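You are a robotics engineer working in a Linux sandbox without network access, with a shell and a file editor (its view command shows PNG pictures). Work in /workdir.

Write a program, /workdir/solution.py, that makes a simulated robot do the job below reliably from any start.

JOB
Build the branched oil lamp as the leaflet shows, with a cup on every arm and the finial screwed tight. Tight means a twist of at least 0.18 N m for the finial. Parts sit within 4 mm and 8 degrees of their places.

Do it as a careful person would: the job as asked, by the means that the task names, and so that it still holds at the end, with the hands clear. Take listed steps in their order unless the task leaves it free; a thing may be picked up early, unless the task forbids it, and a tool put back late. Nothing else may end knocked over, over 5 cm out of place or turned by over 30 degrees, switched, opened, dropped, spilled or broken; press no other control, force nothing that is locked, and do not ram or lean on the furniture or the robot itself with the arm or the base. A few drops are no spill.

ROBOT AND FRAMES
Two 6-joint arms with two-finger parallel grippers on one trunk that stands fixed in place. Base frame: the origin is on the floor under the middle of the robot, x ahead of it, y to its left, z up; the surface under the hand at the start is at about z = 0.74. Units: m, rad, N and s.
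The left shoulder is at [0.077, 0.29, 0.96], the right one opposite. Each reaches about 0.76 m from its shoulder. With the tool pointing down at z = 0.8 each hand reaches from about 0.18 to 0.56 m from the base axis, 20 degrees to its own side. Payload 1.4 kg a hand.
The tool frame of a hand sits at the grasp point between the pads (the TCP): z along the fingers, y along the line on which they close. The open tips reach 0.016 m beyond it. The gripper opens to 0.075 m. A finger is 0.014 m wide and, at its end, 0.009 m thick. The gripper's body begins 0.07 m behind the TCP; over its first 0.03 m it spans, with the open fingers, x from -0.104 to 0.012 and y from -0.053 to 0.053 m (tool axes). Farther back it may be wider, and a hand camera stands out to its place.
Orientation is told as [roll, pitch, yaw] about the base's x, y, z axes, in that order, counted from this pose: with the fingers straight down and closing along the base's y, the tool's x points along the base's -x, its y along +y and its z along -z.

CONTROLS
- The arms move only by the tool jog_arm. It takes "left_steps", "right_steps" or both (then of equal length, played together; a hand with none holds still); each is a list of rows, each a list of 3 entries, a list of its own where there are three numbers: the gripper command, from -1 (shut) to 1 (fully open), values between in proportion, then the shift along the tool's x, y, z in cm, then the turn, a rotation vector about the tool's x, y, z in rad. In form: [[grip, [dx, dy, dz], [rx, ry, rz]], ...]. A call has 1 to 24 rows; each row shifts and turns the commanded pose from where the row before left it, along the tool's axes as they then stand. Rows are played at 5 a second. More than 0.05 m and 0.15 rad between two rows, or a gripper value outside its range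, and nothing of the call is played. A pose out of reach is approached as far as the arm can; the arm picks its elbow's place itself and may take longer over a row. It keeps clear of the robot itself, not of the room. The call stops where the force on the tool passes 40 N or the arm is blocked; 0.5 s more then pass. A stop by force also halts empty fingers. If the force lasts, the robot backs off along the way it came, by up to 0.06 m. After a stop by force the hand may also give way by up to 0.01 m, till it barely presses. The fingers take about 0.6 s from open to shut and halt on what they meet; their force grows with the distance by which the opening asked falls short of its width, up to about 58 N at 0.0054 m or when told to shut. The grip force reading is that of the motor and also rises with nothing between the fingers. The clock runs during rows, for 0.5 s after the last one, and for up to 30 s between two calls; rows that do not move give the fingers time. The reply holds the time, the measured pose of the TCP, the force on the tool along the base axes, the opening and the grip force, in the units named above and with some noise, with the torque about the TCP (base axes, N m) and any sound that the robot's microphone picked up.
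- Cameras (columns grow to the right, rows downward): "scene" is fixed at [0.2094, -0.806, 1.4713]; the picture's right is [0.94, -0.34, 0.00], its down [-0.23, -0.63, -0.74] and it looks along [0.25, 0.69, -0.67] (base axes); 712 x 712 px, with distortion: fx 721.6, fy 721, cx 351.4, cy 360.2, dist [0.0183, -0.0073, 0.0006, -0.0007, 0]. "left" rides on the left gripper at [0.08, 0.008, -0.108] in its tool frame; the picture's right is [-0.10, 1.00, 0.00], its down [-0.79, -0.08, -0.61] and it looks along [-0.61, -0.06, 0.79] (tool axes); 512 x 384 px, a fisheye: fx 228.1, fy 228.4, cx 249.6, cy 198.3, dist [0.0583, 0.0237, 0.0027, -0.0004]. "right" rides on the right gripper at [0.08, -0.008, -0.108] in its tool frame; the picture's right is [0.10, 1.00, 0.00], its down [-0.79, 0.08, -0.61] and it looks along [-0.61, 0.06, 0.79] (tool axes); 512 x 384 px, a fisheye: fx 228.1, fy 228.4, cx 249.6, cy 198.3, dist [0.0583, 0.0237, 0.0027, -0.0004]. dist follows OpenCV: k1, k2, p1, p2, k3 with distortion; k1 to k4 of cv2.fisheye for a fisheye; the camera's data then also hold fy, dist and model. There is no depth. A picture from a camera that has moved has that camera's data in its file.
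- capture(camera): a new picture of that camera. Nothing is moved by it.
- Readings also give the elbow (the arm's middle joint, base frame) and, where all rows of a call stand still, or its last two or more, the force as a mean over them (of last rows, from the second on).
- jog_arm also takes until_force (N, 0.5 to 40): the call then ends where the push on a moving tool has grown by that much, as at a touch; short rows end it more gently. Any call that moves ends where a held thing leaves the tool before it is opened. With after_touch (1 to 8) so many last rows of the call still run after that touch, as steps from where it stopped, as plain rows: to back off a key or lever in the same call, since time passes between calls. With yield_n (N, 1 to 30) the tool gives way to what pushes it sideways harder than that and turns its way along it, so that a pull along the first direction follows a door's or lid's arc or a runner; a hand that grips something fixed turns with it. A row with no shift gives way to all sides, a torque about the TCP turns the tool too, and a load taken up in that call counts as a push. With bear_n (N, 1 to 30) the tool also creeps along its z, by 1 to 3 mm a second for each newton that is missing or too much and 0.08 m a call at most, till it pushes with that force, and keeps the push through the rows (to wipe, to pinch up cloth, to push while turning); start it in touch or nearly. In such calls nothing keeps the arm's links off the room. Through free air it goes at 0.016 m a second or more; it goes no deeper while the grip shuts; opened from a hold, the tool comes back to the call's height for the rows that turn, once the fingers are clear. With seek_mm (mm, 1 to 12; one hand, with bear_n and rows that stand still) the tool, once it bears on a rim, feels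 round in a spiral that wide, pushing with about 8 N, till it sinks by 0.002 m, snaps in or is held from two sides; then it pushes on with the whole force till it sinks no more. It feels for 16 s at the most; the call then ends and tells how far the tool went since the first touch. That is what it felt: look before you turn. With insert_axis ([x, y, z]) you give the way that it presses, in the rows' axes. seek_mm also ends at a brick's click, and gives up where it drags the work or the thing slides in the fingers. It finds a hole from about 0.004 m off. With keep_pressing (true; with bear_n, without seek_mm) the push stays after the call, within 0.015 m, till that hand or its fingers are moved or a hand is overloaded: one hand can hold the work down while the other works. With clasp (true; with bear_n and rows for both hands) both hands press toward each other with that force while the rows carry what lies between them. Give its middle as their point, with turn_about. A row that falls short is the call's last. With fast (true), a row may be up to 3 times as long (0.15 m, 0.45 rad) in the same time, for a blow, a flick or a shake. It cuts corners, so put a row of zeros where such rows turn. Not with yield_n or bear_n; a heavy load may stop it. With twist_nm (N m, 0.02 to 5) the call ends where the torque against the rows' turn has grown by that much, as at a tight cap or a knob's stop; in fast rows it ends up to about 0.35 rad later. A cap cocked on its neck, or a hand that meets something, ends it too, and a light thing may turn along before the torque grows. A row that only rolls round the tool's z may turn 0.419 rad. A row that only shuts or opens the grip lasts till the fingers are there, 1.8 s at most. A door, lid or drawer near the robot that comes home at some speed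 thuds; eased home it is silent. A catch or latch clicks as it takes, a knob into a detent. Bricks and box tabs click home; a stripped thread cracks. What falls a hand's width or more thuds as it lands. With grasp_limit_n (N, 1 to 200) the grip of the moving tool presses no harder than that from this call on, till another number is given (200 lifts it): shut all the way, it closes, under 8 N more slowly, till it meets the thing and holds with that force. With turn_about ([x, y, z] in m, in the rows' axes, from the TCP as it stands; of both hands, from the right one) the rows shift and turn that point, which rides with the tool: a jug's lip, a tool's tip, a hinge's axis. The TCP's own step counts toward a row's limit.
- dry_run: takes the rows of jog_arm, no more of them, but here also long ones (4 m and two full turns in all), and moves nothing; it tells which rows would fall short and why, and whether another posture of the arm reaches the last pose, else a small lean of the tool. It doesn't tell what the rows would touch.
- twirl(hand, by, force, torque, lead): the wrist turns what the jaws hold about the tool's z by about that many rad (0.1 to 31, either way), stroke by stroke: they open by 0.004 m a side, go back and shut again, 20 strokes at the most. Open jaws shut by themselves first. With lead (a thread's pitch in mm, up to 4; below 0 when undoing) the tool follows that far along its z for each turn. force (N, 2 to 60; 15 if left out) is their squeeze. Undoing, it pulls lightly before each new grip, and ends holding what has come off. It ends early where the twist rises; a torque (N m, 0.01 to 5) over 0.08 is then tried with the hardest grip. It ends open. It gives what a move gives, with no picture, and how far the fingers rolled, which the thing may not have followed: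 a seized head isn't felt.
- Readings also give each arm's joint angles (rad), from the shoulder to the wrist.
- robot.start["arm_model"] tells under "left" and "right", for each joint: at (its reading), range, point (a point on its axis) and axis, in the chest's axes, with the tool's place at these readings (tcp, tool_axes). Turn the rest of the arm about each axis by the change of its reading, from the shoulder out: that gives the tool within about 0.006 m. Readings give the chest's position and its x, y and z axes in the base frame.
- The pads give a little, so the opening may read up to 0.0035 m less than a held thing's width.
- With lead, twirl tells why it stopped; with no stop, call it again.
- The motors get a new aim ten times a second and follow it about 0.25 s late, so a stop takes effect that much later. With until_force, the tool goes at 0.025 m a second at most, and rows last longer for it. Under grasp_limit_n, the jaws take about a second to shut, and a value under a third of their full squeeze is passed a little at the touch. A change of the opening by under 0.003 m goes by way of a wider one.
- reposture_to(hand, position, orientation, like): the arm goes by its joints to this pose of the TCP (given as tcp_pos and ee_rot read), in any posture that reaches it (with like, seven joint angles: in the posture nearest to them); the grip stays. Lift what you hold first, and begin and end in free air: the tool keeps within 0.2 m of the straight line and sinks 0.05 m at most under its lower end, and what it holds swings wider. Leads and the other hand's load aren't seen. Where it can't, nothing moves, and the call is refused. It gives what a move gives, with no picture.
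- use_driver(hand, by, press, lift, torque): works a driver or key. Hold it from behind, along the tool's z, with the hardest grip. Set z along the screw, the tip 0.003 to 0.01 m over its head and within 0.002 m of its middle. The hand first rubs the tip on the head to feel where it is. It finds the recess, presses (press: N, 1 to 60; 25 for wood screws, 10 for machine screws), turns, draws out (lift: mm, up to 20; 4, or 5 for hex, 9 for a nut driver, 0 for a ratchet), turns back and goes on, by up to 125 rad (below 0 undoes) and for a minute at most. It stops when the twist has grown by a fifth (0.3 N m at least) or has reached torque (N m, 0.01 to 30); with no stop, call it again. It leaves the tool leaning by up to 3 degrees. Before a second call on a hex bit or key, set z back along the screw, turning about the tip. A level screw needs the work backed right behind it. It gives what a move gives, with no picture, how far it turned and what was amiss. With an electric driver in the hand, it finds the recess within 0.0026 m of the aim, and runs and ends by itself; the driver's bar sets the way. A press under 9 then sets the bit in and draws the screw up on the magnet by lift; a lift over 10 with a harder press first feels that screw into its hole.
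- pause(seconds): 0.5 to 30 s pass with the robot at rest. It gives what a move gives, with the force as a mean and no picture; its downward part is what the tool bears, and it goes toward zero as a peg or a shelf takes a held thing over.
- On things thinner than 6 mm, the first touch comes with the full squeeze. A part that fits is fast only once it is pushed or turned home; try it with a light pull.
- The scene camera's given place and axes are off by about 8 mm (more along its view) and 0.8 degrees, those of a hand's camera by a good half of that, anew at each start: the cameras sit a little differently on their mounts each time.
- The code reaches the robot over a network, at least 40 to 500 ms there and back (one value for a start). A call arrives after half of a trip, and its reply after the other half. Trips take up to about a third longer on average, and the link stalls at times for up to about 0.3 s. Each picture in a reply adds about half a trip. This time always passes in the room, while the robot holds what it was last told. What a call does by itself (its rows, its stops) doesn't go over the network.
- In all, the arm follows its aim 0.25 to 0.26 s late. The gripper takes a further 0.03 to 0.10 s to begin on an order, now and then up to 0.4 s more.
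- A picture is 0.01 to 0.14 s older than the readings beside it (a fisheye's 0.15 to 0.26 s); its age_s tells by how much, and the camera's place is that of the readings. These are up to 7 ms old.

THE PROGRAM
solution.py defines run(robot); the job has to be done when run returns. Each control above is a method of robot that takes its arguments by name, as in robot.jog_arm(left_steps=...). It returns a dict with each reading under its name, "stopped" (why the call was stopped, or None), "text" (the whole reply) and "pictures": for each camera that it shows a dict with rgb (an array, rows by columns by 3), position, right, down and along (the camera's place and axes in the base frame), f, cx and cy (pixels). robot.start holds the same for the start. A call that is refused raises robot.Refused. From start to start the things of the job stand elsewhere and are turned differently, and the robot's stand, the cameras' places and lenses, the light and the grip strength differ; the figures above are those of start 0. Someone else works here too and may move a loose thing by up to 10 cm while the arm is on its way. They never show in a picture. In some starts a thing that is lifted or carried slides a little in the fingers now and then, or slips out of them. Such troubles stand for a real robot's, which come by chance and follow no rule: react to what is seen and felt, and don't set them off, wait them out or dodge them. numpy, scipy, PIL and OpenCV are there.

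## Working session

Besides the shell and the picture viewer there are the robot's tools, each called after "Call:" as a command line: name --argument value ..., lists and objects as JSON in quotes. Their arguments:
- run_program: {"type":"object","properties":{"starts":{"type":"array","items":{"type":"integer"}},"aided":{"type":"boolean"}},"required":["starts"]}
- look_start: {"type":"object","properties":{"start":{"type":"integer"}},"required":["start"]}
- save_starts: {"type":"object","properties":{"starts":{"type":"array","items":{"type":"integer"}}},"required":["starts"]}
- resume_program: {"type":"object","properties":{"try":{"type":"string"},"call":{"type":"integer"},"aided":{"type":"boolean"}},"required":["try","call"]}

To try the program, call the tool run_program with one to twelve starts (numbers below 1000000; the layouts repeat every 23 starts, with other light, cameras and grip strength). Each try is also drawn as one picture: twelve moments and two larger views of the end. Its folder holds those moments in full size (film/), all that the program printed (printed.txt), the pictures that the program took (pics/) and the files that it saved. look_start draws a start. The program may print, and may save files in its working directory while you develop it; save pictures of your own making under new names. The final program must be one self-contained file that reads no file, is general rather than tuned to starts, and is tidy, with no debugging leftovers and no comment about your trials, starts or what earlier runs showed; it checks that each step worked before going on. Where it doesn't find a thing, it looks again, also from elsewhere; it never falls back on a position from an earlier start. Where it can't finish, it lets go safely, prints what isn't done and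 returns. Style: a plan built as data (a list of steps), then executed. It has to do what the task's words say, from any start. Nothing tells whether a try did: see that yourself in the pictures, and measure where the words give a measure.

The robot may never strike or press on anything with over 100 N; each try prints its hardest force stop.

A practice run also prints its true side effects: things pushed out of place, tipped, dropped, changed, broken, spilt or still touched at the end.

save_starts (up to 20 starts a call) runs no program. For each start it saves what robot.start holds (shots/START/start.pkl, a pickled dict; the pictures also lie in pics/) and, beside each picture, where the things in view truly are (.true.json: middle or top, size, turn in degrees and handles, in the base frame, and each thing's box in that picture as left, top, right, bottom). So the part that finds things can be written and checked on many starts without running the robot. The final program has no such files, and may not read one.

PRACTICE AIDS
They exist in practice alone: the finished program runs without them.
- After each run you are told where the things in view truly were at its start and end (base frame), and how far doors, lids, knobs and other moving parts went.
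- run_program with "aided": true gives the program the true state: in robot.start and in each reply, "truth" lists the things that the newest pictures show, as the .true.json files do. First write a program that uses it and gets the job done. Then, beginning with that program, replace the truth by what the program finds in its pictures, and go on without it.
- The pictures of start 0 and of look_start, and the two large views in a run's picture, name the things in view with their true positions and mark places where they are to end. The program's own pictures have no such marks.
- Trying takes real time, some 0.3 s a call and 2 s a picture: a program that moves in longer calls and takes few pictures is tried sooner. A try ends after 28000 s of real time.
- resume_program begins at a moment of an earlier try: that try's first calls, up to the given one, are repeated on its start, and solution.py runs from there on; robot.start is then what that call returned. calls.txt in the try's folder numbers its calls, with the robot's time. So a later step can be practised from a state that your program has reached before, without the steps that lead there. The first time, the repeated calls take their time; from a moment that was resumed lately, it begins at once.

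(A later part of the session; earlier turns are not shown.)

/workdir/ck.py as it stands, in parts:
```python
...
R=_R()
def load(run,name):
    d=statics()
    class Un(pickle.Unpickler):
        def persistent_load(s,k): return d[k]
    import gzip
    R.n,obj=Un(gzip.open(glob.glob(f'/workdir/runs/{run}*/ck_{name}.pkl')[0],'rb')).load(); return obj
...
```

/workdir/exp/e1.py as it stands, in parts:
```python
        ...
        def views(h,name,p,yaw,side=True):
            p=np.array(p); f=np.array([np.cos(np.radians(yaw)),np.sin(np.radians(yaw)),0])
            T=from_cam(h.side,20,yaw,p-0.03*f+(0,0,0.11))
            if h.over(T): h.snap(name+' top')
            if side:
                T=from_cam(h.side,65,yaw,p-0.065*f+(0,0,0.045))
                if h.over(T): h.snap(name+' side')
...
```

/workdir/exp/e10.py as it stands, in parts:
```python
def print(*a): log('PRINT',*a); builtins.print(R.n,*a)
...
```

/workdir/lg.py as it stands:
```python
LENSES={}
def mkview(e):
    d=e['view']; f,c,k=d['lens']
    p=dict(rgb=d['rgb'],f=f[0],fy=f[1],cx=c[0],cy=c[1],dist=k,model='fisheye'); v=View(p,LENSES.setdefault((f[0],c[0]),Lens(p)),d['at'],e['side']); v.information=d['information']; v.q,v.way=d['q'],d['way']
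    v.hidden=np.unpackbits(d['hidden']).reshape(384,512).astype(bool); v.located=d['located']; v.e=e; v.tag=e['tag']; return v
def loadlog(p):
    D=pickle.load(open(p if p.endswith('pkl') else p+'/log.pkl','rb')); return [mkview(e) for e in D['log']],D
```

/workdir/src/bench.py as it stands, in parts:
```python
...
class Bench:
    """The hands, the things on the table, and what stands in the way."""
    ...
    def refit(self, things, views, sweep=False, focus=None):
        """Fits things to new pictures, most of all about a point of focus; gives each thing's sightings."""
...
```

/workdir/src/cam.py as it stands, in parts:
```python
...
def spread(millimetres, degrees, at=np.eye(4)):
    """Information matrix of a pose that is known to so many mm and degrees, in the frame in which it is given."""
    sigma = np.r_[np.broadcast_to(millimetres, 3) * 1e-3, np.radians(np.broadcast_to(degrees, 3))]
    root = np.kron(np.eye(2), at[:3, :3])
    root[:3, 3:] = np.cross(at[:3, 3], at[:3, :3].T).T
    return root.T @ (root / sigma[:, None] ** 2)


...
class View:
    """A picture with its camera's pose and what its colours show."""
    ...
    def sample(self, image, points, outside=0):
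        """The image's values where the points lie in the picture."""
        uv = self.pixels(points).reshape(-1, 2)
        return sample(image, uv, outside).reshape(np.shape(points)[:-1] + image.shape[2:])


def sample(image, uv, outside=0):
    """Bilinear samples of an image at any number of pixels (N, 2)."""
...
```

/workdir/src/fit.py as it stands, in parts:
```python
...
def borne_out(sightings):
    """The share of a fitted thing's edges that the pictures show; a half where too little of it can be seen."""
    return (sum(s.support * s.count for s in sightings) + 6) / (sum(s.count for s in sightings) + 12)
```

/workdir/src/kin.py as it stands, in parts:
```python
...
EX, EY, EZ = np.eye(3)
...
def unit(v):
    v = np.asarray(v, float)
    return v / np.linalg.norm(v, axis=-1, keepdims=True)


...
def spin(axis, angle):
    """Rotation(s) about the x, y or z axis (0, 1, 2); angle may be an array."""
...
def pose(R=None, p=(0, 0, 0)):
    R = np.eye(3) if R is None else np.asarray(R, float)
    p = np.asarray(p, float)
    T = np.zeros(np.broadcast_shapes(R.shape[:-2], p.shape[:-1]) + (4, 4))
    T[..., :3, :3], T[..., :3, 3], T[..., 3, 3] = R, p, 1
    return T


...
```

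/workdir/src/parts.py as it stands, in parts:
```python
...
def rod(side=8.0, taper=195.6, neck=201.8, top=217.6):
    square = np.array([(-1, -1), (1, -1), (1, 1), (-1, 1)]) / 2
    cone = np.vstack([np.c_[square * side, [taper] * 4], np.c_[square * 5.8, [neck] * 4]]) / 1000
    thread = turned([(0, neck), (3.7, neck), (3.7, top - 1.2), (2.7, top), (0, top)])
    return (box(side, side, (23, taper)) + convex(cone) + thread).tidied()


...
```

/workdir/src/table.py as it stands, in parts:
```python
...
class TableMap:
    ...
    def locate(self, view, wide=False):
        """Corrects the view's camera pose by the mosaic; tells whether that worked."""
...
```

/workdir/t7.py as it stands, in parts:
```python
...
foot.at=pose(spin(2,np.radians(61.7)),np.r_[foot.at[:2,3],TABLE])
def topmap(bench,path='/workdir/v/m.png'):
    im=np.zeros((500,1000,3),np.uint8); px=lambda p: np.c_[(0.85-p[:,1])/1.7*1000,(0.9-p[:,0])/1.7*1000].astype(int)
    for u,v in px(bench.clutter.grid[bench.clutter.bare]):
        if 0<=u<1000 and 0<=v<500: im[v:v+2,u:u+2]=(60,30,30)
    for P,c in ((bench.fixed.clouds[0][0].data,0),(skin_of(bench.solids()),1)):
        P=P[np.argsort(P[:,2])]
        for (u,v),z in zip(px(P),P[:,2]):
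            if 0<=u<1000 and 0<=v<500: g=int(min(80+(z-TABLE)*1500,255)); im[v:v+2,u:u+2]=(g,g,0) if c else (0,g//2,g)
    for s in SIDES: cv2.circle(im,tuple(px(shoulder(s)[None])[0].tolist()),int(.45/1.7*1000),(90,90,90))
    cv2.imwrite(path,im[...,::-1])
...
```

```bash
cd /workdir; cat ck.py dev.py; cat src/fit.py; ls runs/022_start2*/*.pkl
```

```text
exec(open('/workdir/dev.py').read())
import glob
_cwd=os.getcwd(); os.makedirs('/workdir/runs/tmp',exist_ok=True); os.chdir('/workdir/runs/tmp')
exec(open('/workdir/exp/dbg.py').read()); LOGF=sys.stdout
class _R: n=0; t=0; wait=0
R=_R()
def load(run,name):
    d=statics()
    class Un(pickle.Unpickler):
        def persistent_load(s,k): return d[k]
    import gzip
    R.n,obj=Un(gzip.open(glob.glob(f'/workdir/runs/{run}*/ck_{name}.pkl')[0],'rb')).load(); return obj
def draw(view,things,c,half=0.04,px=500,hide=False):
    c=apply(inv(view.at),c); z=unit(c); y=unit(EY-z*(z@EY)); x=np.cross(y,z)
    u,w=np.meshgrid(*[np.linspace(-half,half,px)]*2)
    im=cv2.remap(view.rgb,view.lens.project(c+u[...,None]*x+w[...,None]*y).astype(np.float32),None,cv2.INTER_CUBIC)
    for (shape,at),col in zip(things,[(0,255,0),(0,255,255),(255,0,255),(255,255,255)]*9):
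        T=inv(view.at)@at; eye=inv(T)[:3,3]; e=shape.edges
        facing=np.einsum('nki,ni->nk',e[:,2:],unit(eye-e[:,0])); k=(facing[:,0]*facing[:,1]<0)|(shape.sharp&(facing.min(1)>0.2))
        d=apply(T,e[k,0]); d=d*(np.linalg.norm(c)/(d@z))[:,None]
        for a,b in ((np.c_[d@x,d@y]+half)*(px-1)/2/half).round().astype(int):
            if 0<=a<px-1 and 0<=b<px-1: im[b:b+2,a:a+2]=col
    return im
import sys,pickle,json,time,os
sys.path.insert(0,'/workdir')
for f in os.environ.get('MODS','head kin cam table shape fit body hand parts find eyes grasp bench plan skills job').split():
    exec(compile(open(f'/workdir/src/{f}.py').read(),f'/workdir/src/{f}.py','exec'))
from mont import mont
np.set_printoptions(precision=4,suppress=True,linewidth=170)
U=np.array([1000]*3+[57.3]*3)
exec(open('/workdir/lg.py').read())


# ---------------------------------------------------------------- fitting shapes to pictures

WIDE = (8, 5, 3, 2)                 # how far (pixels) edges are sought, round by round, from a poor first guess
SWEPT = (12, 5, 3, 2)               # the same, if the first round sweeps the whole shape over the picture


class Sighting:
    """A shape in a picture. Its pose in the camera is a chain of uncertain poses, some of them inverted.

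    Given a focus, a point of the shape, the edges near it count most."""

    def __init__(self, view, shape, chain, blockers=(), brass=True, focus=None):
        self.view, self.shape, self.chain, self.blockers, self.brass = view, shape, chain, blockers, brass
        self.focus, self.support, self.count = focus, 0.0, 0

    def links(self):
        return [inv(link.at) if inverted else link.at for link, inverted in self.chain]

    def relative(self):
        T = np.eye(4)
        for link in self.links():
            T = T @ link
        return T

    def choose(self, most=400):
        """Picks the edge samples that the camera should see: outlines and sharp creases."""
        T, edges, lens = self.relative(), self.shape.edges, self.view.lens
        eye = inv(T)[:3, 3]
        facing = np.einsum('nki,ni->nk', edges[:, 2:], unit(eye - edges[:, 0]))
        rim = facing[:, 0] * facing[:, 1] < 0
        index = np.nonzero(rim | (self.shape.sharp & (facing.min(1) > 0.2)))[0]
        index = index[sample(self.view.clear, lens.project(apply(T, edges[index, 0]))) > 0.9]
        index = index[np.linspace(0, len(index) - 1, min(len(index), most)).astype(int)]
        outward = unit(edges[index, 2] + edges[index, 3])
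        keep = ~self.shape.hides(edges[index, 0] + 0.0004 * outward, eye)
        index, outward = index[keep], outward[keep]
        for shape, at in self.blockers:
            if not len(index):
                break
            back = inv(at) @ self.view.at
            keep = ~shape.hides(apply(back @ T, edges[index, 0] + 0.001 * outward), back[:3, 3], 0.0007)
            index, outward = index[keep], outward[keep]
        self.index, self.outward, self.rim = index, outward, rim[index]

    def search(self, reach, sweep=False):
        """Looks across each chosen edge, this many pixels each way, for the edge in the picture; or for all at once."""
        T, edges, lens = self.relative(), self.shape.edges[self.index], self.view.lens
        at, rates = pixel_rates(lens, apply(T, edges[:, 0]))
        along, out = (np.einsum('nij,nj->ni', rates, d @ T[:3, :3].T) for d in (edges[:, 1], self.outward))
        across = unit(along[:, ::-1] * (1, -1) + 1e-9)
        across *= np.where((across * out).sum(1) < 0, -1, 1)[:, None]
        self.across, self.share = across, np.minimum(np.linalg.norm(along, axis=1) * 0.002 / 3, 1)
        if self.focus is not None:
            self.share /= 1 + (np.linalg.norm(edges[:, 0] - self.focus, axis=1) / 0.04) ** 2
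        outline = self.rim & self.brass
        if sweep:
            at, reach = at + self.sweep(at, reach, outline), 4
        offsets = np.arange(-np.ceil(reach) - 2, np.ceil(reach) + 2.1, 0.5)
        line = (at[:, None] + offsets[:, None] * across[:, None]).reshape(-1, 2)
        shade = sample(self.view.shades, line).reshape(len(at), len(offsets), 4)
        offset, self.strength, self.bare = locate_edges(shade, offsets, reach, outline)
        self.found = at + offset[:, None] * across

    def sweep(self, at, reach, outline):
        """The shift (pixels) that lays all the edges at once best on those of the picture."""
        shifts = np.mgrid[-reach:reach + 1, -reach:reach + 1].reshape(2, -1).T
        inner, outer = (sample(self.view.shades, (at + side * self.across + shifts[:, None]).reshape(-1, 2)) for side in (-1, 1))
        rise = (inner - outer).reshape(len(shifts), len(at), 4)
        score = np.minimum(np.linalg.norm(rise[..., :3], axis=-1) / 0.15, 1) + outline * rise[..., 3]
        return shifts[np.argmax(score @ self.share / (self.share.sum() + 3) - 0.15 * (shifts ** 2).sum(1) / reach ** 2)]

    def misses(self):
        """How far (pixels) the model's edges lie from the found ones, and the rates of that for each link."""
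        links, X = self.links(), self.shape.edges[self.index, 0]
        inner = []
        for link in links[::-1]:
            inner.append(X)
            X = apply(link, X)
        at, rates = pixel_rates(self.view.lens, X)
        row, J = np.einsum('ni,nij->nj', self.across, rates), []
        for (_, inverted), link, local in zip(self.chain, links, inner[::-1]):
            if inverted:
                J.append(-np.c_[row, np.cross(apply(link, local), row)])
            row = row @ link[:3, :3]
            if not inverted:
                J.append(np.c_[row, np.cross(local, row)])
        return ((at - self.found) * self.across).sum(1), J


def locate_edges(shade, offsets, reach, outline):
    """The likeliest edge on each line of samples: its offset, its strength, and whether brass ends there."""
    rise = shade[:, 2:] - shade[:, :-2]
    offsets, n = offsets[1:-1], np.arange(len(shade))
    brass = shade[..., 3]
    bare = outline & (brass[:, len(offsets) // 2:].min(1) < 0.3) & (brass[:, :len(offsets) // 2 + 2].max(1) > 0.6)
    fading = np.sqrt(2 * np.maximum(-rise[..., 3], 0) * np.maximum(rise[..., 2] - rise[..., 1], 0))
    score = np.where(bare[:, None], fading, np.linalg.norm(rise[..., :3], axis=-1))
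    peak = (score[:, 1:-1] >= score[:, :-2]) & (score[:, 1:-1] > score[:, 2:]) & (np.abs(offsets[1:-1]) <= reach)
    rank = np.sqrt(score[:, 1:-1]) * peak * np.exp(-(offsets[1:-1] / reach) ** 2)
    k = rank.argmax(1) + 1
    low, top, high = score[n, k - 1], score[n, k], score[n, k + 1]
    fraction = np.clip((low - high) / (2 * (low + high) - 4 * top - 1e-9), -0.5, 0.5)
    return offsets[k] + 0.5 * fraction, top * peak[n, k - 1], bare


def fit(sightings, reaches=(5, 3, 2), sweep=False):
    """Moves all uncertain poses of the sightings till the edges agree; updates what is known of them."""
    unknowns = list({id(link): link for s in sightings for link, _ in s.chain}.values())
    place = {id(link): slice(6 * k, 6 * k + 6) for k, link in enumerate(unknowns)}
    priors = [link.at for link in unknowns]
    for reach in reaches:
        for s in sightings:
            s.choose()
        sightings = [s for s in sightings if len(s.index)]
        for s in sightings:
            s.search(reach, sweep and reach == reaches[0])
        for scale in (reach / 2, reach / 3, reach / 4):
            H, pull = np.zeros((6 * len(unknowns),) * 2), np.zeros(6 * len(unknowns))
            for link, prior in zip(unknowns, priors):
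                k = place[id(link)]
                H[k, k], pull[k] = link.information, link.information @ untwist(inv(prior) @ link.at)
            for s in sightings:
                miss, rates = s.misses()
                J = np.zeros((len(miss), len(pull)))
                for (link, _), rate in zip(s.chain, rates):
                    J[:, place[id(link)]] += rate
                trust = np.clip(s.strength / np.where(s.bare, 0.12, 0.08), 0, 1) ** 2
                weight = s.share * trust / (1 + (miss / scale) ** 2) ** 2 / np.where(s.bare, 0.7, 0.8) ** 2
                H += J.T @ (J * weight[:, None])
                pull += J.T @ (miss * weight)
                s.count, s.support = len(miss), (trust * (np.abs(miss) < 0.9)).sum() / max(len(miss), 1)
            step = -np.linalg.solve(H, pull)
            for link in unknowns:
                link.at = link.at @ twist(step[place[id(link)]])
    doubt = np.linalg.inv(H)
    for link in unknowns:
        link.information = np.linalg.inv(doubt[place[id(link)], place[id(link)]])


def borne_out(sightings):
    """The share of a fitted thing's edges that the pictures show; a half where too little of it can be seen."""
    return (sum(s.support * s.count for s in sightings) + 6) / (sum(s.count for s in sightings) + 12)
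runs/022_start24/ck_933.pkl
runs/022_start24/ck_boot.pkl
runs/022_start24/moves.pkl
runs/022_start24/views.pkl
runs/022_start25/ck_248.pkl
runs/022_start25/ck_556.pkl
runs/022_start25/ck_560.pkl
runs/022_start25/ck_boot.pkl
runs/022_start25/moves.pkl
runs/022_start25/views.pkl
runs/022_start26/ck_127.pkl
runs/022_start26/ck_184.pkl
runs/022_start26/ck_boot.pkl
runs/022_start26/moves.pkl
runs/022_start26/views.pkl
runs/022_start27/ck_187.pkl
runs/022_start27/ck_388.pkl
runs/022_start27/ck_427.pkl
runs/022_start27/ck_boot.pkl
runs/022_start27/moves.pkl
runs/022_start27/views.pkl
```

```bash
cd /workdir; cat src/cam.py; sed -n 1,110p src/find.py
```

```text
# ---------------------------------------------------------------- cameras

class Lens:
    """Projection between camera coordinates and pixels, for both lens models."""

    def __init__(self, picture):
        self.f = np.array([picture['f'], picture.get('fy', picture['f'])], float)
        self.c = np.array([picture['cx'], picture['cy']], float)
        self.k = np.array(picture.get('dist', np.zeros(5)), float)
        self.fisheye = picture.get('model') == 'fisheye'
        self.height, self.width = picture['rgb'].shape[:2]
        self._grid = None

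    def project(self, X):
        x, y, z = X[..., 0], X[..., 1], X[..., 2]
        k = self.k
        if self.fisheye:
            r = np.sqrt(x * x + y * y) + 1e-12
            t = np.minimum(np.arctan2(r, z), 1.6)
            t2 = t * t
            s = t * (1 + t2 * (k[0] + t2 * (k[1] + t2 * (k[2] + t2 * k[3])))) / r
            u, v = x * s, y * s
        else:
            z = np.maximum(z, 1e-3)
            x, y = np.clip(x / z, -1.5, 1.5), np.clip(y / z, -1.5, 1.5)
            r2 = x * x + y * y
            s = 1 + r2 * (k[0] + r2 * (k[1] + r2 * k[4]))
            u = x * s + 2 * k[2] * x * y + k[3] * (r2 + 2 * x * x)
            v = y * s + 2 * k[3] * x * y + k[2] * (r2 + 2 * y * y)
        return np.stack([u * self.f[0] + self.c[0], v * self.f[1] + self.c[1]], -1)

    def rays(self, uv):
        d = (np.asarray(uv, float) - self.c) / self.f
        k = self.k
        if self.fisheye:
            r = np.linalg.norm(d, axis=-1) + 1e-12
            t = r.copy()
            for _ in range(8):
                t2 = t * t
                t -= (t * (1 + t2 * (k[0] + t2 * (k[1] + t2 * (k[2] + t2 * k[3])))) - r) / (
                    1 + t2 * (3 * k[0] + t2 * (5 * k[1] + t2 * (7 * k[2] + t2 * 9 * k[3]))))
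            return np.concatenate([d * (np.sin(t) / r)[..., None], np.cos(t)[..., None]], -1)
        X = np.concatenate([d, np.ones(d.shape[:-1] + (1,))], -1)
        for _ in range(5):
            X[..., :2] += d - (self.project(X) - self.c) / self.f
        return unit(X)

    @property
    def grid(self):
        """The ray of every pixel."""
        if self._grid is None:
            self._grid = self.rays(np.stack(np.meshgrid(np.arange(self.width), np.arange(self.height)), -1))
        return self._grid


def stated_pose(picture):
    u, _, vt = np.linalg.svd(np.c_[picture['right'], picture['down'], picture['along']])
    return pose(u @ vt, picture['position'])


def pixel_rates(lens, X):
    """How the pixels of camera-frame points X move as the points do: (N, 2, 3)."""
    base = lens.project(X)
    return base, np.stack([(lens.project(X + 1e-6 * e) - base) * 1e6 for e in np.eye(3)], -1)


def point_rates(X):
    """How points X move under a small twist of their frame: (N, 3, 6)."""
    J = np.zeros((len(X), 3, 6))
    J[:, :, :3] = np.eye(3)
    J[:, :, 3:] = np.cross(np.eye(3)[None], X[:, None, :]).transpose(0, 2, 1)
    return J


def spread(millimetres, degrees, at=np.eye(4)):
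    """Information matrix of a pose that is known to so many mm and degrees, in the frame in which it is given."""
    sigma = np.r_[np.broadcast_to(millimetres, 3) * 1e-3, np.radians(np.broadcast_to(degrees, 3))]
    root = np.kron(np.eye(2), at[:3, :3])
    root[:3, 3:] = np.cross(at[:3, 3], at[:3, :3].T).T
    return root.T @ (root / sigma[:, None] ** 2)


def loosened(information, millimetres, degrees):
    return np.linalg.inv(np.linalg.inv(information) + np.linalg.inv(spread(millimetres, degrees)))


class Guess:
    """An uncertain pose."""

    def __init__(self, at, information):
        self.at, self.information = at, information


class View:
    """A picture with its camera's pose and what its colours show."""

    def __init__(self, picture, lens, camera, side):
        self.lens, self.at, self.side = lens, camera, side
        self.information = spread(15, 3)
        self.rgb = np.asarray(picture['rgb'])
        self.hidden = np.zeros(self.rgb.shape[:2], bool)
        self.tint = None
        self.marks = None

    @cached_property
    def clear(self):
        """One where the picture shows the room, away from its border and the gripper."""
        lit = cv2.morphologyEx((self.rgb.max(-1) > 12).astype(np.uint8), cv2.MORPH_CLOSE, np.ones((9, 9), np.uint8))
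        return cv2.erode(lit * ~self.hidden, np.ones((5, 5), np.uint8), borderValue=0).astype(np.float32)

    @cached_property
    def shades(self):
        """Red, green and blue from zero to one, and how much like brass each pixel is."""
        rgb = cv2.GaussianBlur(self.rgb.astype(np.float32), (0, 0), 0.5) / 255
        return np.dstack([rgb, self.brass])

    @cached_property
    def brass(self):
        red, yellow = self.ratios(0.5)
        return np.clip(yellow / 0.7, 0, 1)

    @cached_property
    def evidence(self):
        """From one where the picture shows brass to minus one where it shows something else; zero where it is blind."""
        yellow, green = self.ratios(0.5)[1], self.rgb[..., 1].copy()
        ground = cv2.morphologyEx(cv2.medianBlur(yellow, 5), cv2.MORPH_CLOSE, np.ones((9, 9)))
        ground = np.clip(cv2.morphologyEx(ground, cv2.MORPH_OPEN, np.ones((25, 25))), 0, 0.34)
        brass = np.clip((yellow - ground * np.clip((215.0 - green) / 30, 0, 1) - 0.1) / 0.25, 0, 1)
        glare = np.clip((green / (cv2.medianBlur(green, 31) + 1.0) - 1.2) / 0.2, 0, 1) * (yellow > -0.1)
        glare = np.maximum(glare, self.rgb[..., 0] > 252) * cv2.dilate(brass, np.ones((7, 7)))
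        return ((2 * np.maximum(brass, 0.8 * glare) - 1) * self.clear).astype(np.float32)

    def ratios(self, blur=0.0):
        """Log of red over green and of green over blue, counted from the table's colour."""
        rgb = self.rgb.astype(np.float32)
        light = np.log((cv2.GaussianBlur(rgb, (0, 0), blur) if blur else rgb) + 4)
        red, yellow = light[..., 0] - light[..., 1], light[..., 1] - light[..., 2]
        if self.tint is None:
            reddish = (red > 0.35) & (yellow < 0.3) & (rgb[..., 0] > 50)
            enough = reddish.sum() > 2000
            self.tint = (np.median(red[reddish]), np.median(yellow[reddish])) if enough else (0.5, 0.13)
        return red - self.tint[0], yellow - self.tint[1]

    def table(self):
        red, yellow = self.ratios(0.8)
        return (np.abs(red) < 0.15) & (np.abs(yellow) < 0.09) & (self.rgb[..., 0] > 45) & ~self.hidden

    def pixels(self, points):
        return self.lens.project(apply(inv(self.at), points))

    def sample(self, image, points, outside=0):
        """The image's values where the points lie in the picture."""
        uv = self.pixels(points).reshape(-1, 2)
        return sample(image, uv, outside).reshape(np.shape(points)[:-1] + image.shape[2:])


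def sample(image, uv, outside=0):
    """Bilinear samples of an image at any number of pixels (N, 2)."""
    n = len(uv)
    padded = np.zeros((-(-max(n, 1) // 1024) * 1024, 2), np.float32)
    padded[:n] = uv
    out = cv2.remap(image, padded.reshape(-1, 1024, 2), None, cv2.INTER_LINEAR,
                    borderMode=cv2.BORDER_CONSTANT, borderValue=outside)
    return out.reshape((-1,) + image.shape[2:])[:n]


# ---------------------------------------------------------------- finding parts in pictures

STANDING = spread((2, 2, 0.2), (0.1, 0.1, 3))


class Thing(Guess):
    """A part of the lamp. Its pose counts from its host: the part it sits on, a hand's camera, or else the room."""

    def __init__(self, kind, at):
        super().__init__(at, spread(5, 12))
        self.kind, self.shape, self.likeness = kind, SHAPES[kind], 0.0
        self.host, self.guests, self.seat, self.doubt = None, [], None, spread(2, 3)
        rise = self.middle[2] - self.shape.middle[2] - TABLE
        self.standing = 'arm' not in kind and at[2, 2] > 0.9 and abs(rise) < 0.007
        if self.standing:
            self.at = pose(swing(at[:3, 2], EZ) @ at[:3, :3], self.middle - (self.shape.middle[2] + rise) * EZ)
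            self.information, self.doubt = spread((5, 5, 0.3), (0.2, 0.2, 15)), STANDING

    def put(self, host, place, doubt):
        """Gives the thing a new host, and a doubt that each later fit of its pose begins with."""
        if self.host:
            self.host.guests.remove(self)
        self.host, self.at, self.doubt = host, inv(host.place) @ place if host else place, doubt
        if host:
            host.guests.append(self)

    @property
    def place(self):
        return self.host.place @ self.at if self.host else self.at

    @property
    def chain(self):
        return (self.host.chain if self.host else []) + [(self, False)]

    @property
    def family(self):
        return [self] + [thing for guest in self.guests for thing in guest.family]

    @property
    def middle(self):
        return apply(self.place, self.shape.middle)

    @property
    def solid(self):
        return self.shape, self.place


def lattice(low, high, size):
    return np.stack(np.meshgrid(*(np.arange(a, b, size, dtype=np.float32) for a, b in zip(low, high)), indexing='ij'), -1)


def in_the_way(solids, view, target, radius):
    """Those of the solids that may hide, or be hidden by, a ball about the target."""
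    eye = view.at[:3, 3]
    rays = np.array([apply(at, shape.middle) for shape, at in solids] + [target]) - eye
    size = np.arcsin(np.minimum(np.r_[[shape.radius for shape, _ in solids], radius] / np.linalg.norm(rays, axis=1), 1))
    apart = np.arccos(np.clip(unit(rays) @ unit(rays[-1]), -1, 1))
    return [solid for solid, near in zip(solids, apart < size + size[-1]) if near]


def silhouette(view, shape, at):
    """A window of the picture about the shape, and the pixels in it that the shape covers."""
    uv, size = view.pixels(apply(at, shape.skin)), (view.lens.width, view.lens.height)
    (left, top), (right, bottom) = np.clip([uv.min(0) - 6, uv.max(0) + 7], 0, size).astype(int)
    window, back = np.s_[top:bottom, left:right], inv(at) @ view.at
    rays, covered = view.lens.grid[window], np.zeros((bottom - top, right - left), np.uint8)
    if covered.size:
        cv2.fillConvexPoly(covered, cv2.convexHull((uv - (left, top)).round().astype(np.int32)), 1)
        covered = cv2.dilate(covered, np.ones((3, 3), np.uint8))
        covered[covered > 0] = shape.hides(apply(back, 2 * rays[covered > 0]), back[:3, 3])
    return window, covered


def widened(image, pixels):
    return cv2.dilate(image, cv2.getStructuringElement(cv2.MORPH_ELLIPSE, (2 * pixels + 1,) * 2))


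def showing(views, thing, most=7):
    """Those of the views that show a thing best."""
    points = apply(thing.place, thing.shape.probes[0])
    worth = np.array([v.sample(v.clear, points).mean() ** 2 / np.linalg.norm(v.at[:3, 3] - thing.middle) for v in views])
    return [views[k] for k in np.argsort(-worth)[:most] if worth[k] > 1.2]


def sightings_of(thing, views, solids, fixed=False):
    """Sightings whose fit leaves the views where they are; if fixed, also the thing's hosts."""
    chain = [(Guess(thing.host.place, spread(0.3, 0.1)), False), (thing, False)] if fixed and thing.host else thing.chain
    return [Sighting(v, thing.shape, chain[-1:] if v is thing.chain[0][0] else [(Guess(v.at, v.information), True)] + chain,
                     in_the_way(solids, v, thing.middle, thing.shape.radius), thing.kind != 'rod') for v in views]


def likeness(sightings, taken=None):
    """How well fitted sightings show their shape: new brass inside its outline, none round it, and its edges."""
    inside, around, edges = np.zeros((3, 2))
    for s in sightings:
        if s.count:
            T, lens = s.relative(), s.view.lens
            at, across = lens.project(apply(T, s.shape.edges[s.index[s.rim], 0])), s.across[s.rim]
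            size = lens.f[0] / np.linalg.norm(apply(T, s.shape.middle))
            inner, outer = at - max(0.0022 * size, 1.2) * across, at + max(0.003 * size, 3) * across
            weight = s.share[s.rim] * ~s.shape.hides(apply(inv(T), 2 * lens.rays(outer)), inv(T)[:3, 3], 0.001)
            free = [1 - sample(taken[s.view], uv) if taken else 1 for uv in (inner, outer)]
            inside += (weight * free[0]) @ sample(s.view.evidence, inner), (weight * (1 + free[0]) / 2).sum()
            around += (weight * free[1]) @ np.maximum(sample(s.view.evidence, outer), 0), (weight * free[1]).sum()
            edges += s.support * s.share.sum(), s.share.sum()
    inside, around, edges = (total / (weight + 3) for total, weight in (inside, around, edges))
    return ((1 + inside) / 2 - around) * np.sqrt(edges)
```

```bash
cd /workdir; cat >> ck.py <<'E'
def views_of(run,bench,lo,hi,locate=True):
    d=glob.glob(f'/workdir/runs/{run}*')[0]; out=[]
    for e in pickle.load(open(d+'/views.pkl','rb')):
        if lo<=e['n']<=hi:
            im=cv2.imread(f"{d}/views/{e['n']:04d}.png",-1); h=[h for h in bench.hands if h.side==e['side']][0]
            v=View({'rgb':im[...,2::-1].copy()},h.lens,e['at'],e['side']); v.hidden=im[...,3]<255; v.q=e['q']; v.n=e['n']; v.information=spread(2,0.4)
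            if locate: bench.eyes.map.locate(v)
            out.append(v)
    return out
E
cat > u1.py <<'E'
exec(open('/workdir/ck.py').read())
Bench.refit=_refit
for run,true in (('022_start24',-90),('022_start25',-87),('022_start26',152),('022_start27',-106)):
    b,=load(run,'boot'); V=views_of(run,b,R.n-12,R.n); foot=b.lamp; rod=foot.guests[0]
    y0=np.degrees(np.arctan2(foot.at[1,0],foot.at[0,0])); at0=foot.at; r0=rod.at
    print(run,[v.n for v in V],'belief %.0f true %.0f'%(y0%90,true%90),'bearings',[round(np.degrees(np.arctan2(*(v.at[:2,3]-foot.at[:2,3])[::-1])))%90 for v in V],'dist',[np.linalg.norm(v.at[:2,3]-foot.at[:2,3]).round(2) for v in V])
    ats=[v.at for v in V]; infos=[v.information for v in V]; out=[]
    for yaw in range(0,90,6):
        foot.at=pose(spin(2,np.radians(yaw)),at0[:3,3]); rod.at=r0
        for v,a,i in zip(V,ats,infos): v.at,v.information=a,i
        seen=b.refit([foot,rod],V,True); out.append('%d>%.0f:%.2f'%(yaw,np.degrees(np.arctan2(foot.at[1,0],foot.at[0,0]))%90,borne_out(seen[rod])))
    print(' '.join(out))
E
OMP_NUM_THREADS=1 python3 u1.py
```

```text
022_start24 [64, 67] belief 1 true 0 bearings [79, 55] dist [np.float64(0.2), np.float64(0.18)]
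0>0:0.50 6>4:0.51 12>10:0.41 18>17:0.41 24>21:0.41 30>26:0.40 36>31:0.36 42>38:0.36 48>44:0.34 54>59:0.36 60>66:0.45 66>69:0.46 72>72:0.48 78>76:0.46 84>87:0.50
022_start25 [175, 177, 179, 182, 184] belief 78 true 3 bearings [8, 13, 17, 11, 88] dist [np.float64(0.63), np.float64(0.59), np.float64(0.54), np.float64(0.48), np.float64(0.44)]
0>89:0.60 6>8:0.60 12>11:0.59 18>17:0.59 24>25:0.59 30>29:0.58 36>34:0.58 42>40:0.51 48>46:0.45 54>53:0.35 60>59:0.40 66>67:0.45 72>73:0.48 78>79:0.54 84>85:0.56
022_start26 [65, 68] belief 2 true 62 bearings [80, 59] dist [np.float64(0.23), np.float64(0.21)]
0>1:0.42 6>5:0.37 12>8:0.37 18>12:0.34 24>22:0.34 30>36:0.37 36>44:0.49 42>52:0.57 48>56:0.60 54>58:0.59 60>61:0.59 66>63:0.59 72>66:0.59 78>69:0.59 84>87:0.43
022_start27 [65, 68] belief 37 true 74 bearings [17, 14] dist [np.float64(0.18), np.float64(0.23)]
0>84:0.48 6>88:0.49 12>5:0.52 18>25:0.53 24>30:0.48 30>34:0.47 36>38:0.46 42>42:0.43 48>46:0.44 54>55:0.43 60>67:0.47 66>72:0.48 72>75:0.49 78>77:0.48 84>80:0.50
```

```bash
cd /workdir; cat > u2.py <<'E'
exec(open('/workdir/ck.py').read())
Bench.refit=_refit; ims=[]
for run,true in (('022_start24',-90),('022_start26',152),('022_start27',-106)):
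    b,=load(run,'boot'); V=views_of(run,b,R.n-12,R.n); foot=b.lamp
    for v in V:
        t=unit((v.at[:3,3]-foot.at[:3,3])*(1,1,0)); s=np.cross(EZ,t)
        u,z=np.meshgrid(np.arange(-15,15,0.15)/1000,np.arange(230,10,-0.4)/1000)
        im=v.sample(v.rgb,foot.at[:3,3]+u[...,None]*s+z[...,None]*EZ).copy()
        th=np.radians(true)-np.arctan2(t[1],t[0]); w=8*(abs(np.cos(th))+abs(np.sin(th)))
        for sg in (-1,1): im[::20,int(100+sg*w/2/0.15)]=(0,255,0)
        cv2.putText(im,'%.1f'%w,(5,20),0,0.6,(0,255,255),1); ims.append(im)
cv2.imwrite('/workdir/v/m.png',np.hstack(ims)[...,::-1])
E
OMP_NUM_THREADS=1 python3 u2.py
```

```text
(no output)
```

View /workdir/v/m.png

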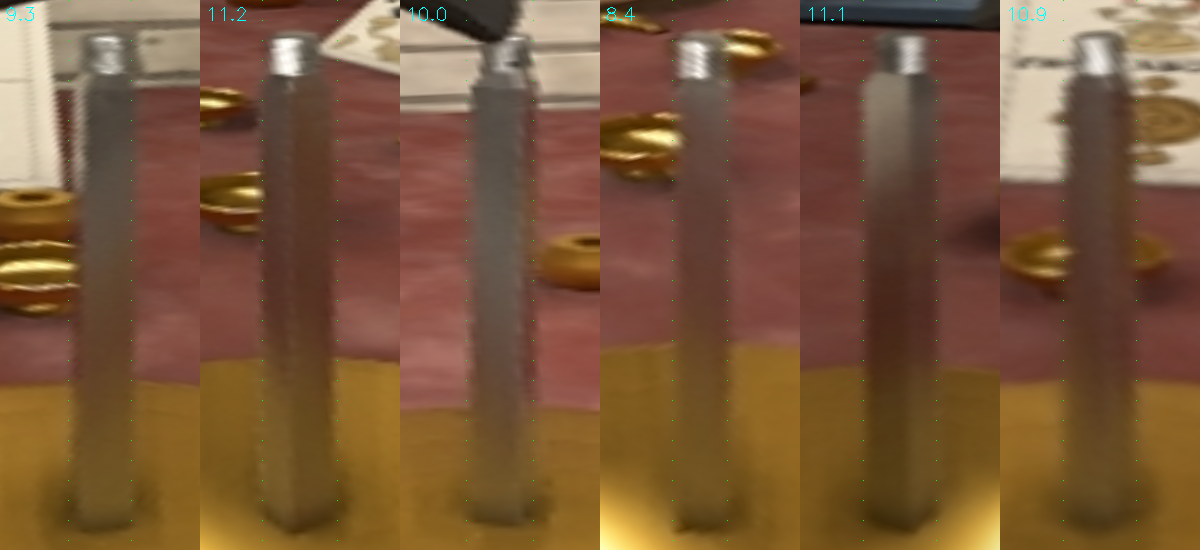

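```bash
cd /workdir; cat mock.py mockall.sh mkbench.py why.py; cat src/body.py; sed -n 1,60p src/kin.py
```

```text
exec(open('/workdir/dev.py').read())
import traceback, builtins
os.makedirs('runs/mock',exist_ok=True)
class Mock:
    class Refused(Exception): pass
    def __init__(s):
        s.start=pickle.load(open('/workdir/shots/0/start.pkl','rb')); s.r=dict(s.start); s.calls=s.pics=s.rows=0; s.block={k:0 for k in SIDES}; s.bench=None
        s.T={k:pose(Rotation.from_euler('xyz',s.r[k+'_ee_rot']).as_matrix()@DOWN,s.r[k+'_tcp_pos']) for k in SIDES}
    def jog_arm(s,**k):
        s.calls+=1; text=''
        for side in SIDES:
            Q=[]
            for g,d,r in k.get(side+'_steps',[]):
                assert np.linalg.norm(d)<=5 and np.linalg.norm(r)<=(0.419 if abs(r[0])+abs(r[1])+np.abs(d).sum()<1e-9 else 0.15),(d,r)
                T=s.T[side]@twist(np.r_[np.array(d)/100,r]); s.rows+=1
                q,room=inverse(side,T)
                if min((q-Q_LOW).min(),(Q_HIGH-q).min())<-0.01 or room<-0.3: text='out of reach'; log('   MOCK out of reach',side,np.degrees(q).round()); break
                s.T[side]=T; w=0.0375*(g+1); Q.append(q)
                if w>s.block[side]: s.block[side]=0
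                s.r[side+'_width']=max(w,s.block[side])
            s.r[side+'_tcp_pos']=s.T[side][:3,3]; s.r[side+'_ee_rot']=Rotation.from_matrix(s.T[side][:3,:3]@DOWN).as_euler('xyz')
        return dict(s.r,stopped=None,text=text)
    def twirl(s,**k): s.calls+=1; s.block[k['hand']]=0; s.r[k['hand']+'_width']+=0.008; return dict(s.r,stopped='the twist rose',text='tight')
def log(*a): builtins.print('%d'%M.calls,*a,file=LOGF,flush=True)
print=log; SETBACKS=2; said=lambda r:''
class S:
    support,count=0.9,100
def look(self,hand):
    M.pics+=1; v=View(M.start['pictures'][hand.side],hand.lens,hand.place,hand.side); v.q=hand.q; hand.view=v; return v
Eyes.look=Eyes.glance=look; inspect=lambda b:0; PLAN=PLAN[:-1]; Hand.STIFFNESS=Hand.STIFFNESS*1e9
Bench.confirm=lambda self,t,v:True
Bench.refit=lambda self,things,views,*a:{t:[S] for t in things}
Bench.gone=lambda self,v:[]
def align_lamp(self):
    v=self.look_round(apply(self.lamp.at,0.11*EZ),(-0.7,0.7),0.7,0.19,0.1)
    if len(v)<2: log('   WARN align views',len(v))
Bench.align_lamp=align_lamp
def unshape(d): s=Shape(); s.__dict__.update(d); return s
def survey(self):
    B=pickle.load(open(f'ds/{N}_bench.pkl','rb')); C=self.clutter=Clutter.__new__(Clutter); C.__dict__.update(B['clutter'])
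    C.top=(unshape(B['top'][0]),B['top'][1]); C.rack=[(unshape(s),a) for s,a in B['rack']]
    for h in self.hands: self.park(h)
    if not any(k=='foot' for k,_ in B['things']): B['things']+=[(k,a) for k,a,*_ in pickle.load(open(f'ds/{N}_found.pkl','rb')) if k=='foot']
    for k,at in B['things']:
        t=Thing(k,at)
        if k=='foot': self.lamp=t; t.at=pose(spin(2,N*1.0),np.r_[at[:2,3],TABLE]); Thing('rod',t.at).put(t,t.at,spread(0.2,0.1))
        self.things+=t.family
    self.fixed=Obstacles((C.points,0.001)); self.eyes.map=True; self.align_lamp()
Bench.survey=survey
Bench.search=lambda *a:0
_take=take_hold
def take_hold(hand,thing,grasp,*a):
    M.block[hand.side]=float(grasp.width); _take(hand,thing,grasp,*a)
    if thing.kind!='foot': thing.at=inv(hand.linkage.mount)@twist(hand.rng.normal(0,1,6)*[5e-4,2e-4,7e-4,0.004,0.015,0.004])@hand.linkage.mount@thing.at
def traced(name):
    f=globals()[name]
    def g(*a,**k):
        t=time.process_time(); c=M.calls; r=f(*a,**k)
        d=[x.side if isinstance(x,Hand) else '%s%s'%(x.kind,x.middle[:2].round(2)) if isinstance(x,Thing) else x.hand.side+' pivot %.2f drop %.3f'%(x.pivot,x.drop) if isinstance(x,Mount) else '' for x in a]
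        log('  ',name,*[x for x in d if x],'cpu %.1f'%(time.process_time()-t),len(r) if isinstance(r,list) else '' if r is None else bool(r)); STAT[name]=STAT.get(name,0)+1; return r
    globals()[name]=g
for name in os.environ.get('TR','pick put_down slide hand_over seat plan_direct plan_pass plan_stagings plan_slides').split(): traced(name)
_watch=Bench.watch
def watch(self,hand,*a,**k):
    t=time.process_time(); r=_watch(self,hand,*a,**k)
    if r: d=r[0].at[:3,3]-a[0]; log('   VP',hand.side,'span %.2f elev %.0f az %.0f'%(np.linalg.norm(d),np.degrees(np.arcsin(unit(d)[2])),np.degrees(np.arctan2(d[1],d[0]))%360),'cpu %.1f'%(time.process_time()-t))
    if not r: log('   WARN no viewpoint',hand.side,a[0].round(3)); STAT['noview']=STAT.get('noview',0)+1
    return r
Bench.watch=watch
_follow=Hand.follow
def follow(self,tools,*a,**k):
    if BENCH.lamp and len(tools):
        q=self.joints(np.array(tools))[0]; near=[t for t in BENCH.things if np.linalg.norm(t.middle-self.tool[:3,3])<0.0 or t.host is self]
        r=BENCH.obstacles([x for t in near for x in t.family]+(self.other.guests)).room(self.solids(q))
        if r.min()<-0.001: log('   WARN glide room %.1f'%(r.min()*1e3),self.side,traceback.extract_stack()[-3].name,traceback.extract_stack()[-4].name); STAT['tight']=STAT.get('tight',0)+1
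    return _follow(self,tools,*a,**k)
Hand.follow=follow
if __name__=='__main__':
  for N in map(int,sys.argv[1:]):
    LOGF=open(f'runs/mock/{N}.txt','w'); M=Mock(); STAT={}; t0=time.process_time(); BENCH=Bench(M); done='all'
    try:
        name=''
        def logged(n,f):
            def g(*a): log(n); f(*a)
            return g
        un=carry_out(BENCH,[(n,logged(n,f),a) for n,f,a in PLAN])
        if un: done='FAIL ['+un[0]+']'
    except Exception: log(traceback.format_exc()); done='EXC '+name
    builtins.print(N,done,'calls',M.calls,'rows',M.rows,'pics',M.pics,'cpu %.0f'%(time.process_time()-t0),{k:v for k,v in STAT.items() if not k.startswith(('plan','best','seat'))},flush=True)
#!/bin/bash
cd /workdir; export OMP_NUM_THREADS=1; echo ${@:-$(seq 23 45)} | xargs -n1 -P2 python3 mock.py > v/mock.txt 2>&1; sort v/mock.txt
exec(open('/workdir/dev.py').read())
for n in sys.argv[1:]:
    V,D=loadlog(f'ds/{n}.pkl'); t0=time.time()
    C=Clutter(V); F=Search(V,[],C).run(Bench.LOW,Bench.HIGH,COUNTS)
    for f in F: C.erase(*f.solid)
    C.update()
    pickle.dump(dict(clutter={k:v for k,v in vars(C).items() if k not in('top','rack')},top=(vars(C.top[0]),C.top[1]),rack=[(vars(s),a) for s,a in C.rack],things=[(f.kind,f.at) for f in F]),open(f'ds/{n}_bench.pkl','wb'))
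    print(n,len(F),'%.0f'%(time.time()-t0),flush=True)
exec(open('/workdir/mock.py').read().split("if __name__")[0])
LOGF=sys.stdout; M=Mock()
def fresh(n):
    global N,BENCH,STAT,M
    N=n; M=Mock(); STAT={}; BENCH=Bench(M); BENCH.survey(); return BENCH
def nearest(b,xy): return min(b.things,key=lambda t:np.linalg.norm(t.middle[:2]-xy))
def why(b,hand,thing,firm=False):
    g=Grasps.drawn(thing.kind,b.rng,firm,thing.place); stops=taking(b,hand,thing,g); idx=np.arange(len(g)); out=[len(idx)]
    for s in stops: idx=idx[np.isfinite(s.strain(idx)+0*idx)]; out.append(len(idx))
    idx=idx[:1500]; out.append('|')
    if len(idx):
      for name,o in (('table',Obstacles()),('fixed',b.fixed),('self',Obstacles((skin_of([thing.solid]),0))),('others',Obstacles((skin_of(b.solids([thing])),0)))):
        r=np.min([Stop(hand,s.tools,s.width,o).room(idx) for s in stops[:3]],0); out.append('%s %d(%.1f)'%(name,(r>Stop.LEAST).sum(),r.max()*1e3))
      for s in stops:
        if len(idx): idx=idx[s.room(idx)>Stop.LEAST]
        out.append(len(idx))
    builtins.print(N,hand.side,thing.kind,thing.middle.round(3),*out)
def plot(b,extra=(),S=700):
    im=np.full((int(0.7*S),int(1.4*S),3),255,np.uint8); px=lambda p:np.c_[(0.7-p[:,1])*S,(0.85-p[:,0])*S].round().astype(np.int32)
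    P=b.clutter.points; P=P[P[:,2].argsort()]
    for (u,v),z in zip(px(P),P[:,2]): g=int(np.clip(220-(z-TABLE)*1000,0,255)); cv2.circle(im,(int(u),int(v)),1,(g,g,g),-1)
    for t in b.things:
        c={'foot':(0,150,150),'cup':(0,0,255),'long arm':(255,0,0),'short arm':(255,0,255)}.get(t.kind,(200,140,0))
        for u,v in px(skin_of([t.solid])): cv2.circle(im,(int(u),int(v)),0,c,-1)
    for p in extra:
        for u,v in px(p): cv2.circle(im,(int(u),int(v)),0,(0,200,0),-1)
    cv2.putText(im,str(N),(3,14),0,0.5,(0,0,0),1); return im


# ---------------------------------------------------------------- the robot's own bulk

def finger(sign):
    """One finger, from the pad's plane outward: its slim end, its broad root, and the hull that has to keep clear."""
    levels = ((16, -7, 7, 9), (0, -10, 8, 9), (-24, -32, 9, 15), (-52, -92, 10, 23), (-70, -92, 10, 24), (14, -11, 7, 9))
    rings = np.array([[(x, sign * y, z) for x in (back, front) for y in (0, thick)] for z, back, front, thick in levels])
    return [convex(rings[span].reshape(-1, 3) / 1000, 0.008) for span in (np.s_[:3], np.s_[2:5], np.s_[:])]


def bulky(shape, berth):
    """The shape, marked as one that should keep further from things than a fingertip."""
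    shape.berth = berth
    return shape


FINGERS = {sign: finger(sign) for sign in (-1, 1)}
PALM = [bulky(box(*spans, 0.012), 0.002) for spans in (((-104, 12), 106, (-100, -70)), ((-78, -10), 68, (-200, -100)))]
CAMERA = [bulky(box(*spans, 0.012), 0.002) for spans in (((-10, 88), 8, (-122, -114)), ((62, 98), 28, (-127, -92)))]
LIMBS = [(link, bulky(box(*spans, 0.02), 0.008)) for link, spans in (
    (1, (76, 76, (60, 264))), (2, ((-45, 90), 90, (-45, 90))), (2, ((90, 245), 60, (30, 90))), (3, ((-35, 95), 76, (-110, 35))))]
CORNERS = np.array([(7, 0, 16), (-7, 0, 16), (-92, 0, -52), (-104, 0, -70), (98, 0, -92)]) / 1000
TRUNK = np.vstack([box((60, 130), 860, (760, 880), 0.02).skin, box((-20, 60), 140, (900, 1400), 0.02).skin])


def gripper(side, tool, width, seen=False):
    """The solids of a gripper and their poses, as they are seen or else as they touch; tool may be a stack of poses."""
    camera = tool @ shift(y=0.008 * SIGN[side])
    return ([(shape, tool) for shape in PALM] + [(shape, camera) for shape in CAMERA]
            + [(shape, tool @ pose(p=np.multiply.outer(sign * width / 2, EY)))
               for sign in (-1, 1) for shape in (FINGERS[sign][:2] if seen else FINGERS[sign][2:])])


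def skin_of(solids):
    return np.vstack([apply(at, shape.skin) for shape, at in solids] + [np.zeros((0, 3))])


class Obstacles:
    """What an arm has to keep clear of: the table, and clouds of points that each ask for an extra margin."""
    AMPLE = 0.03

    def __init__(self, *clouds, table=True):
        self.clouds = [(cKDTree(points), extra) for points, extra in clouds if len(points)]
        self.table = table

    def __add__(self, other):
        both = Obstacles(table=self.table or other.table)
        both.clouds = self.clouds + other.clouds
        return both

    def wider(self, margin):
        wider = Obstacles(table=self.table)
        wider.clouds = [(tree, extra + margin) for tree, extra in self.clouds]
        return wider

    def room(self, solids, enough=AMPLE, least=-0.004):
        """The clearance, from the least that matters up to what is enough, for each of a stack of poses of solids."""
        room = np.full(len(solids[0][1]), enough)
        for shape, poses in sorted(solids, key=lambda solid: -solid[0].berth):
            middles = poses[:, :3, :3] @ shape.middle + poses[:, :3, 3]
            if self.table and middles[:, 2].min() - shape.radius < TABLE + enough + 2 * shape.berth:
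                room = np.minimum(room, (poses[:, 2, :3] @ shape.skin.T).min(1) + poses[:, 2, 3] - TABLE
                                  + 0.0015 - 2 * shape.berth)
            for tree, extra in self.clouds:
                extra += shape.berth
                reach = shape.radius + enough + extra
                for k in np.nonzero((tree.query(middles, distance_upper_bound=reach)[0] < reach) & (room > least))[0]:
                    if len(shape.solids) == 1:
                        near = tree.data[tree.query_ball_point(middles[k], reach)]
                        free = shape.depth((near - poses[k, :3, 3]) @ poses[k, :3, :3]).min()
                    else:
                        skin = apply(poses[k], shape.skin[::2])
                        free = tree.query(skin, distance_upper_bound=enough + extra + 0.002)[0].min() - 0.002
                    room[k] = min(room[k], free - extra)
        return room


# ---------------------------------------------------------------- poses

EX, EY, EZ = np.eye(3)
DOWN = np.diag([-1.0, 1.0, -1.0])        # tool axes with the fingers straight down
TABLE = 0.74


def unit(v):
    v = np.asarray(v, float)
    return v / np.linalg.norm(v, axis=-1, keepdims=True)


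def wrap(a):
    return (a + np.pi) % (2 * np.pi) - np.pi


def rot(v):
    """Rotation matrix of a rotation vector."""
    return cv2.Rodrigues(np.asarray(v, float).reshape(3, 1))[0]


def rotvec(R):
    return Rotation.from_matrix(R).as_rotvec()


def spin(axis, angle):
    """Rotation(s) about the x, y or z axis (0, 1, 2); angle may be an array."""
    angle = np.asarray(angle, float)
    c, s = np.cos(angle), np.sin(angle)
    R = np.zeros(angle.shape + (3, 3))
    i, j = (axis + 1) % 3, (axis + 2) % 3
    R[..., axis, axis] = 1
    R[..., i, i] = R[..., j, j] = c
    R[..., j, i], R[..., i, j] = s, -s
    return R


def swing(a, b):
    """The least rotation that takes the direction a to b."""
    axis = np.cross(a, b)
    if np.linalg.norm(axis) < 1e-6:
        axis = np.cross(a, np.eye(3)[np.abs(a).argmin()])
    return rot(unit(axis) * np.arccos(np.clip(unit(a) @ unit(b), -1, 1)))


def pose(R=None, p=(0, 0, 0)):
    R = np.eye(3) if R is None else np.asarray(R, float)
    p = np.asarray(p, float)
    T = np.zeros(np.broadcast_shapes(R.shape[:-2], p.shape[:-1]) + (4, 4))
    T[..., :3, :3], T[..., :3, 3], T[..., 3, 3] = R, p, 1
    return T


def shift(x=0.0, y=0.0, z=0.0):
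    return pose(p=(x, y, z))


def inv(T):
```

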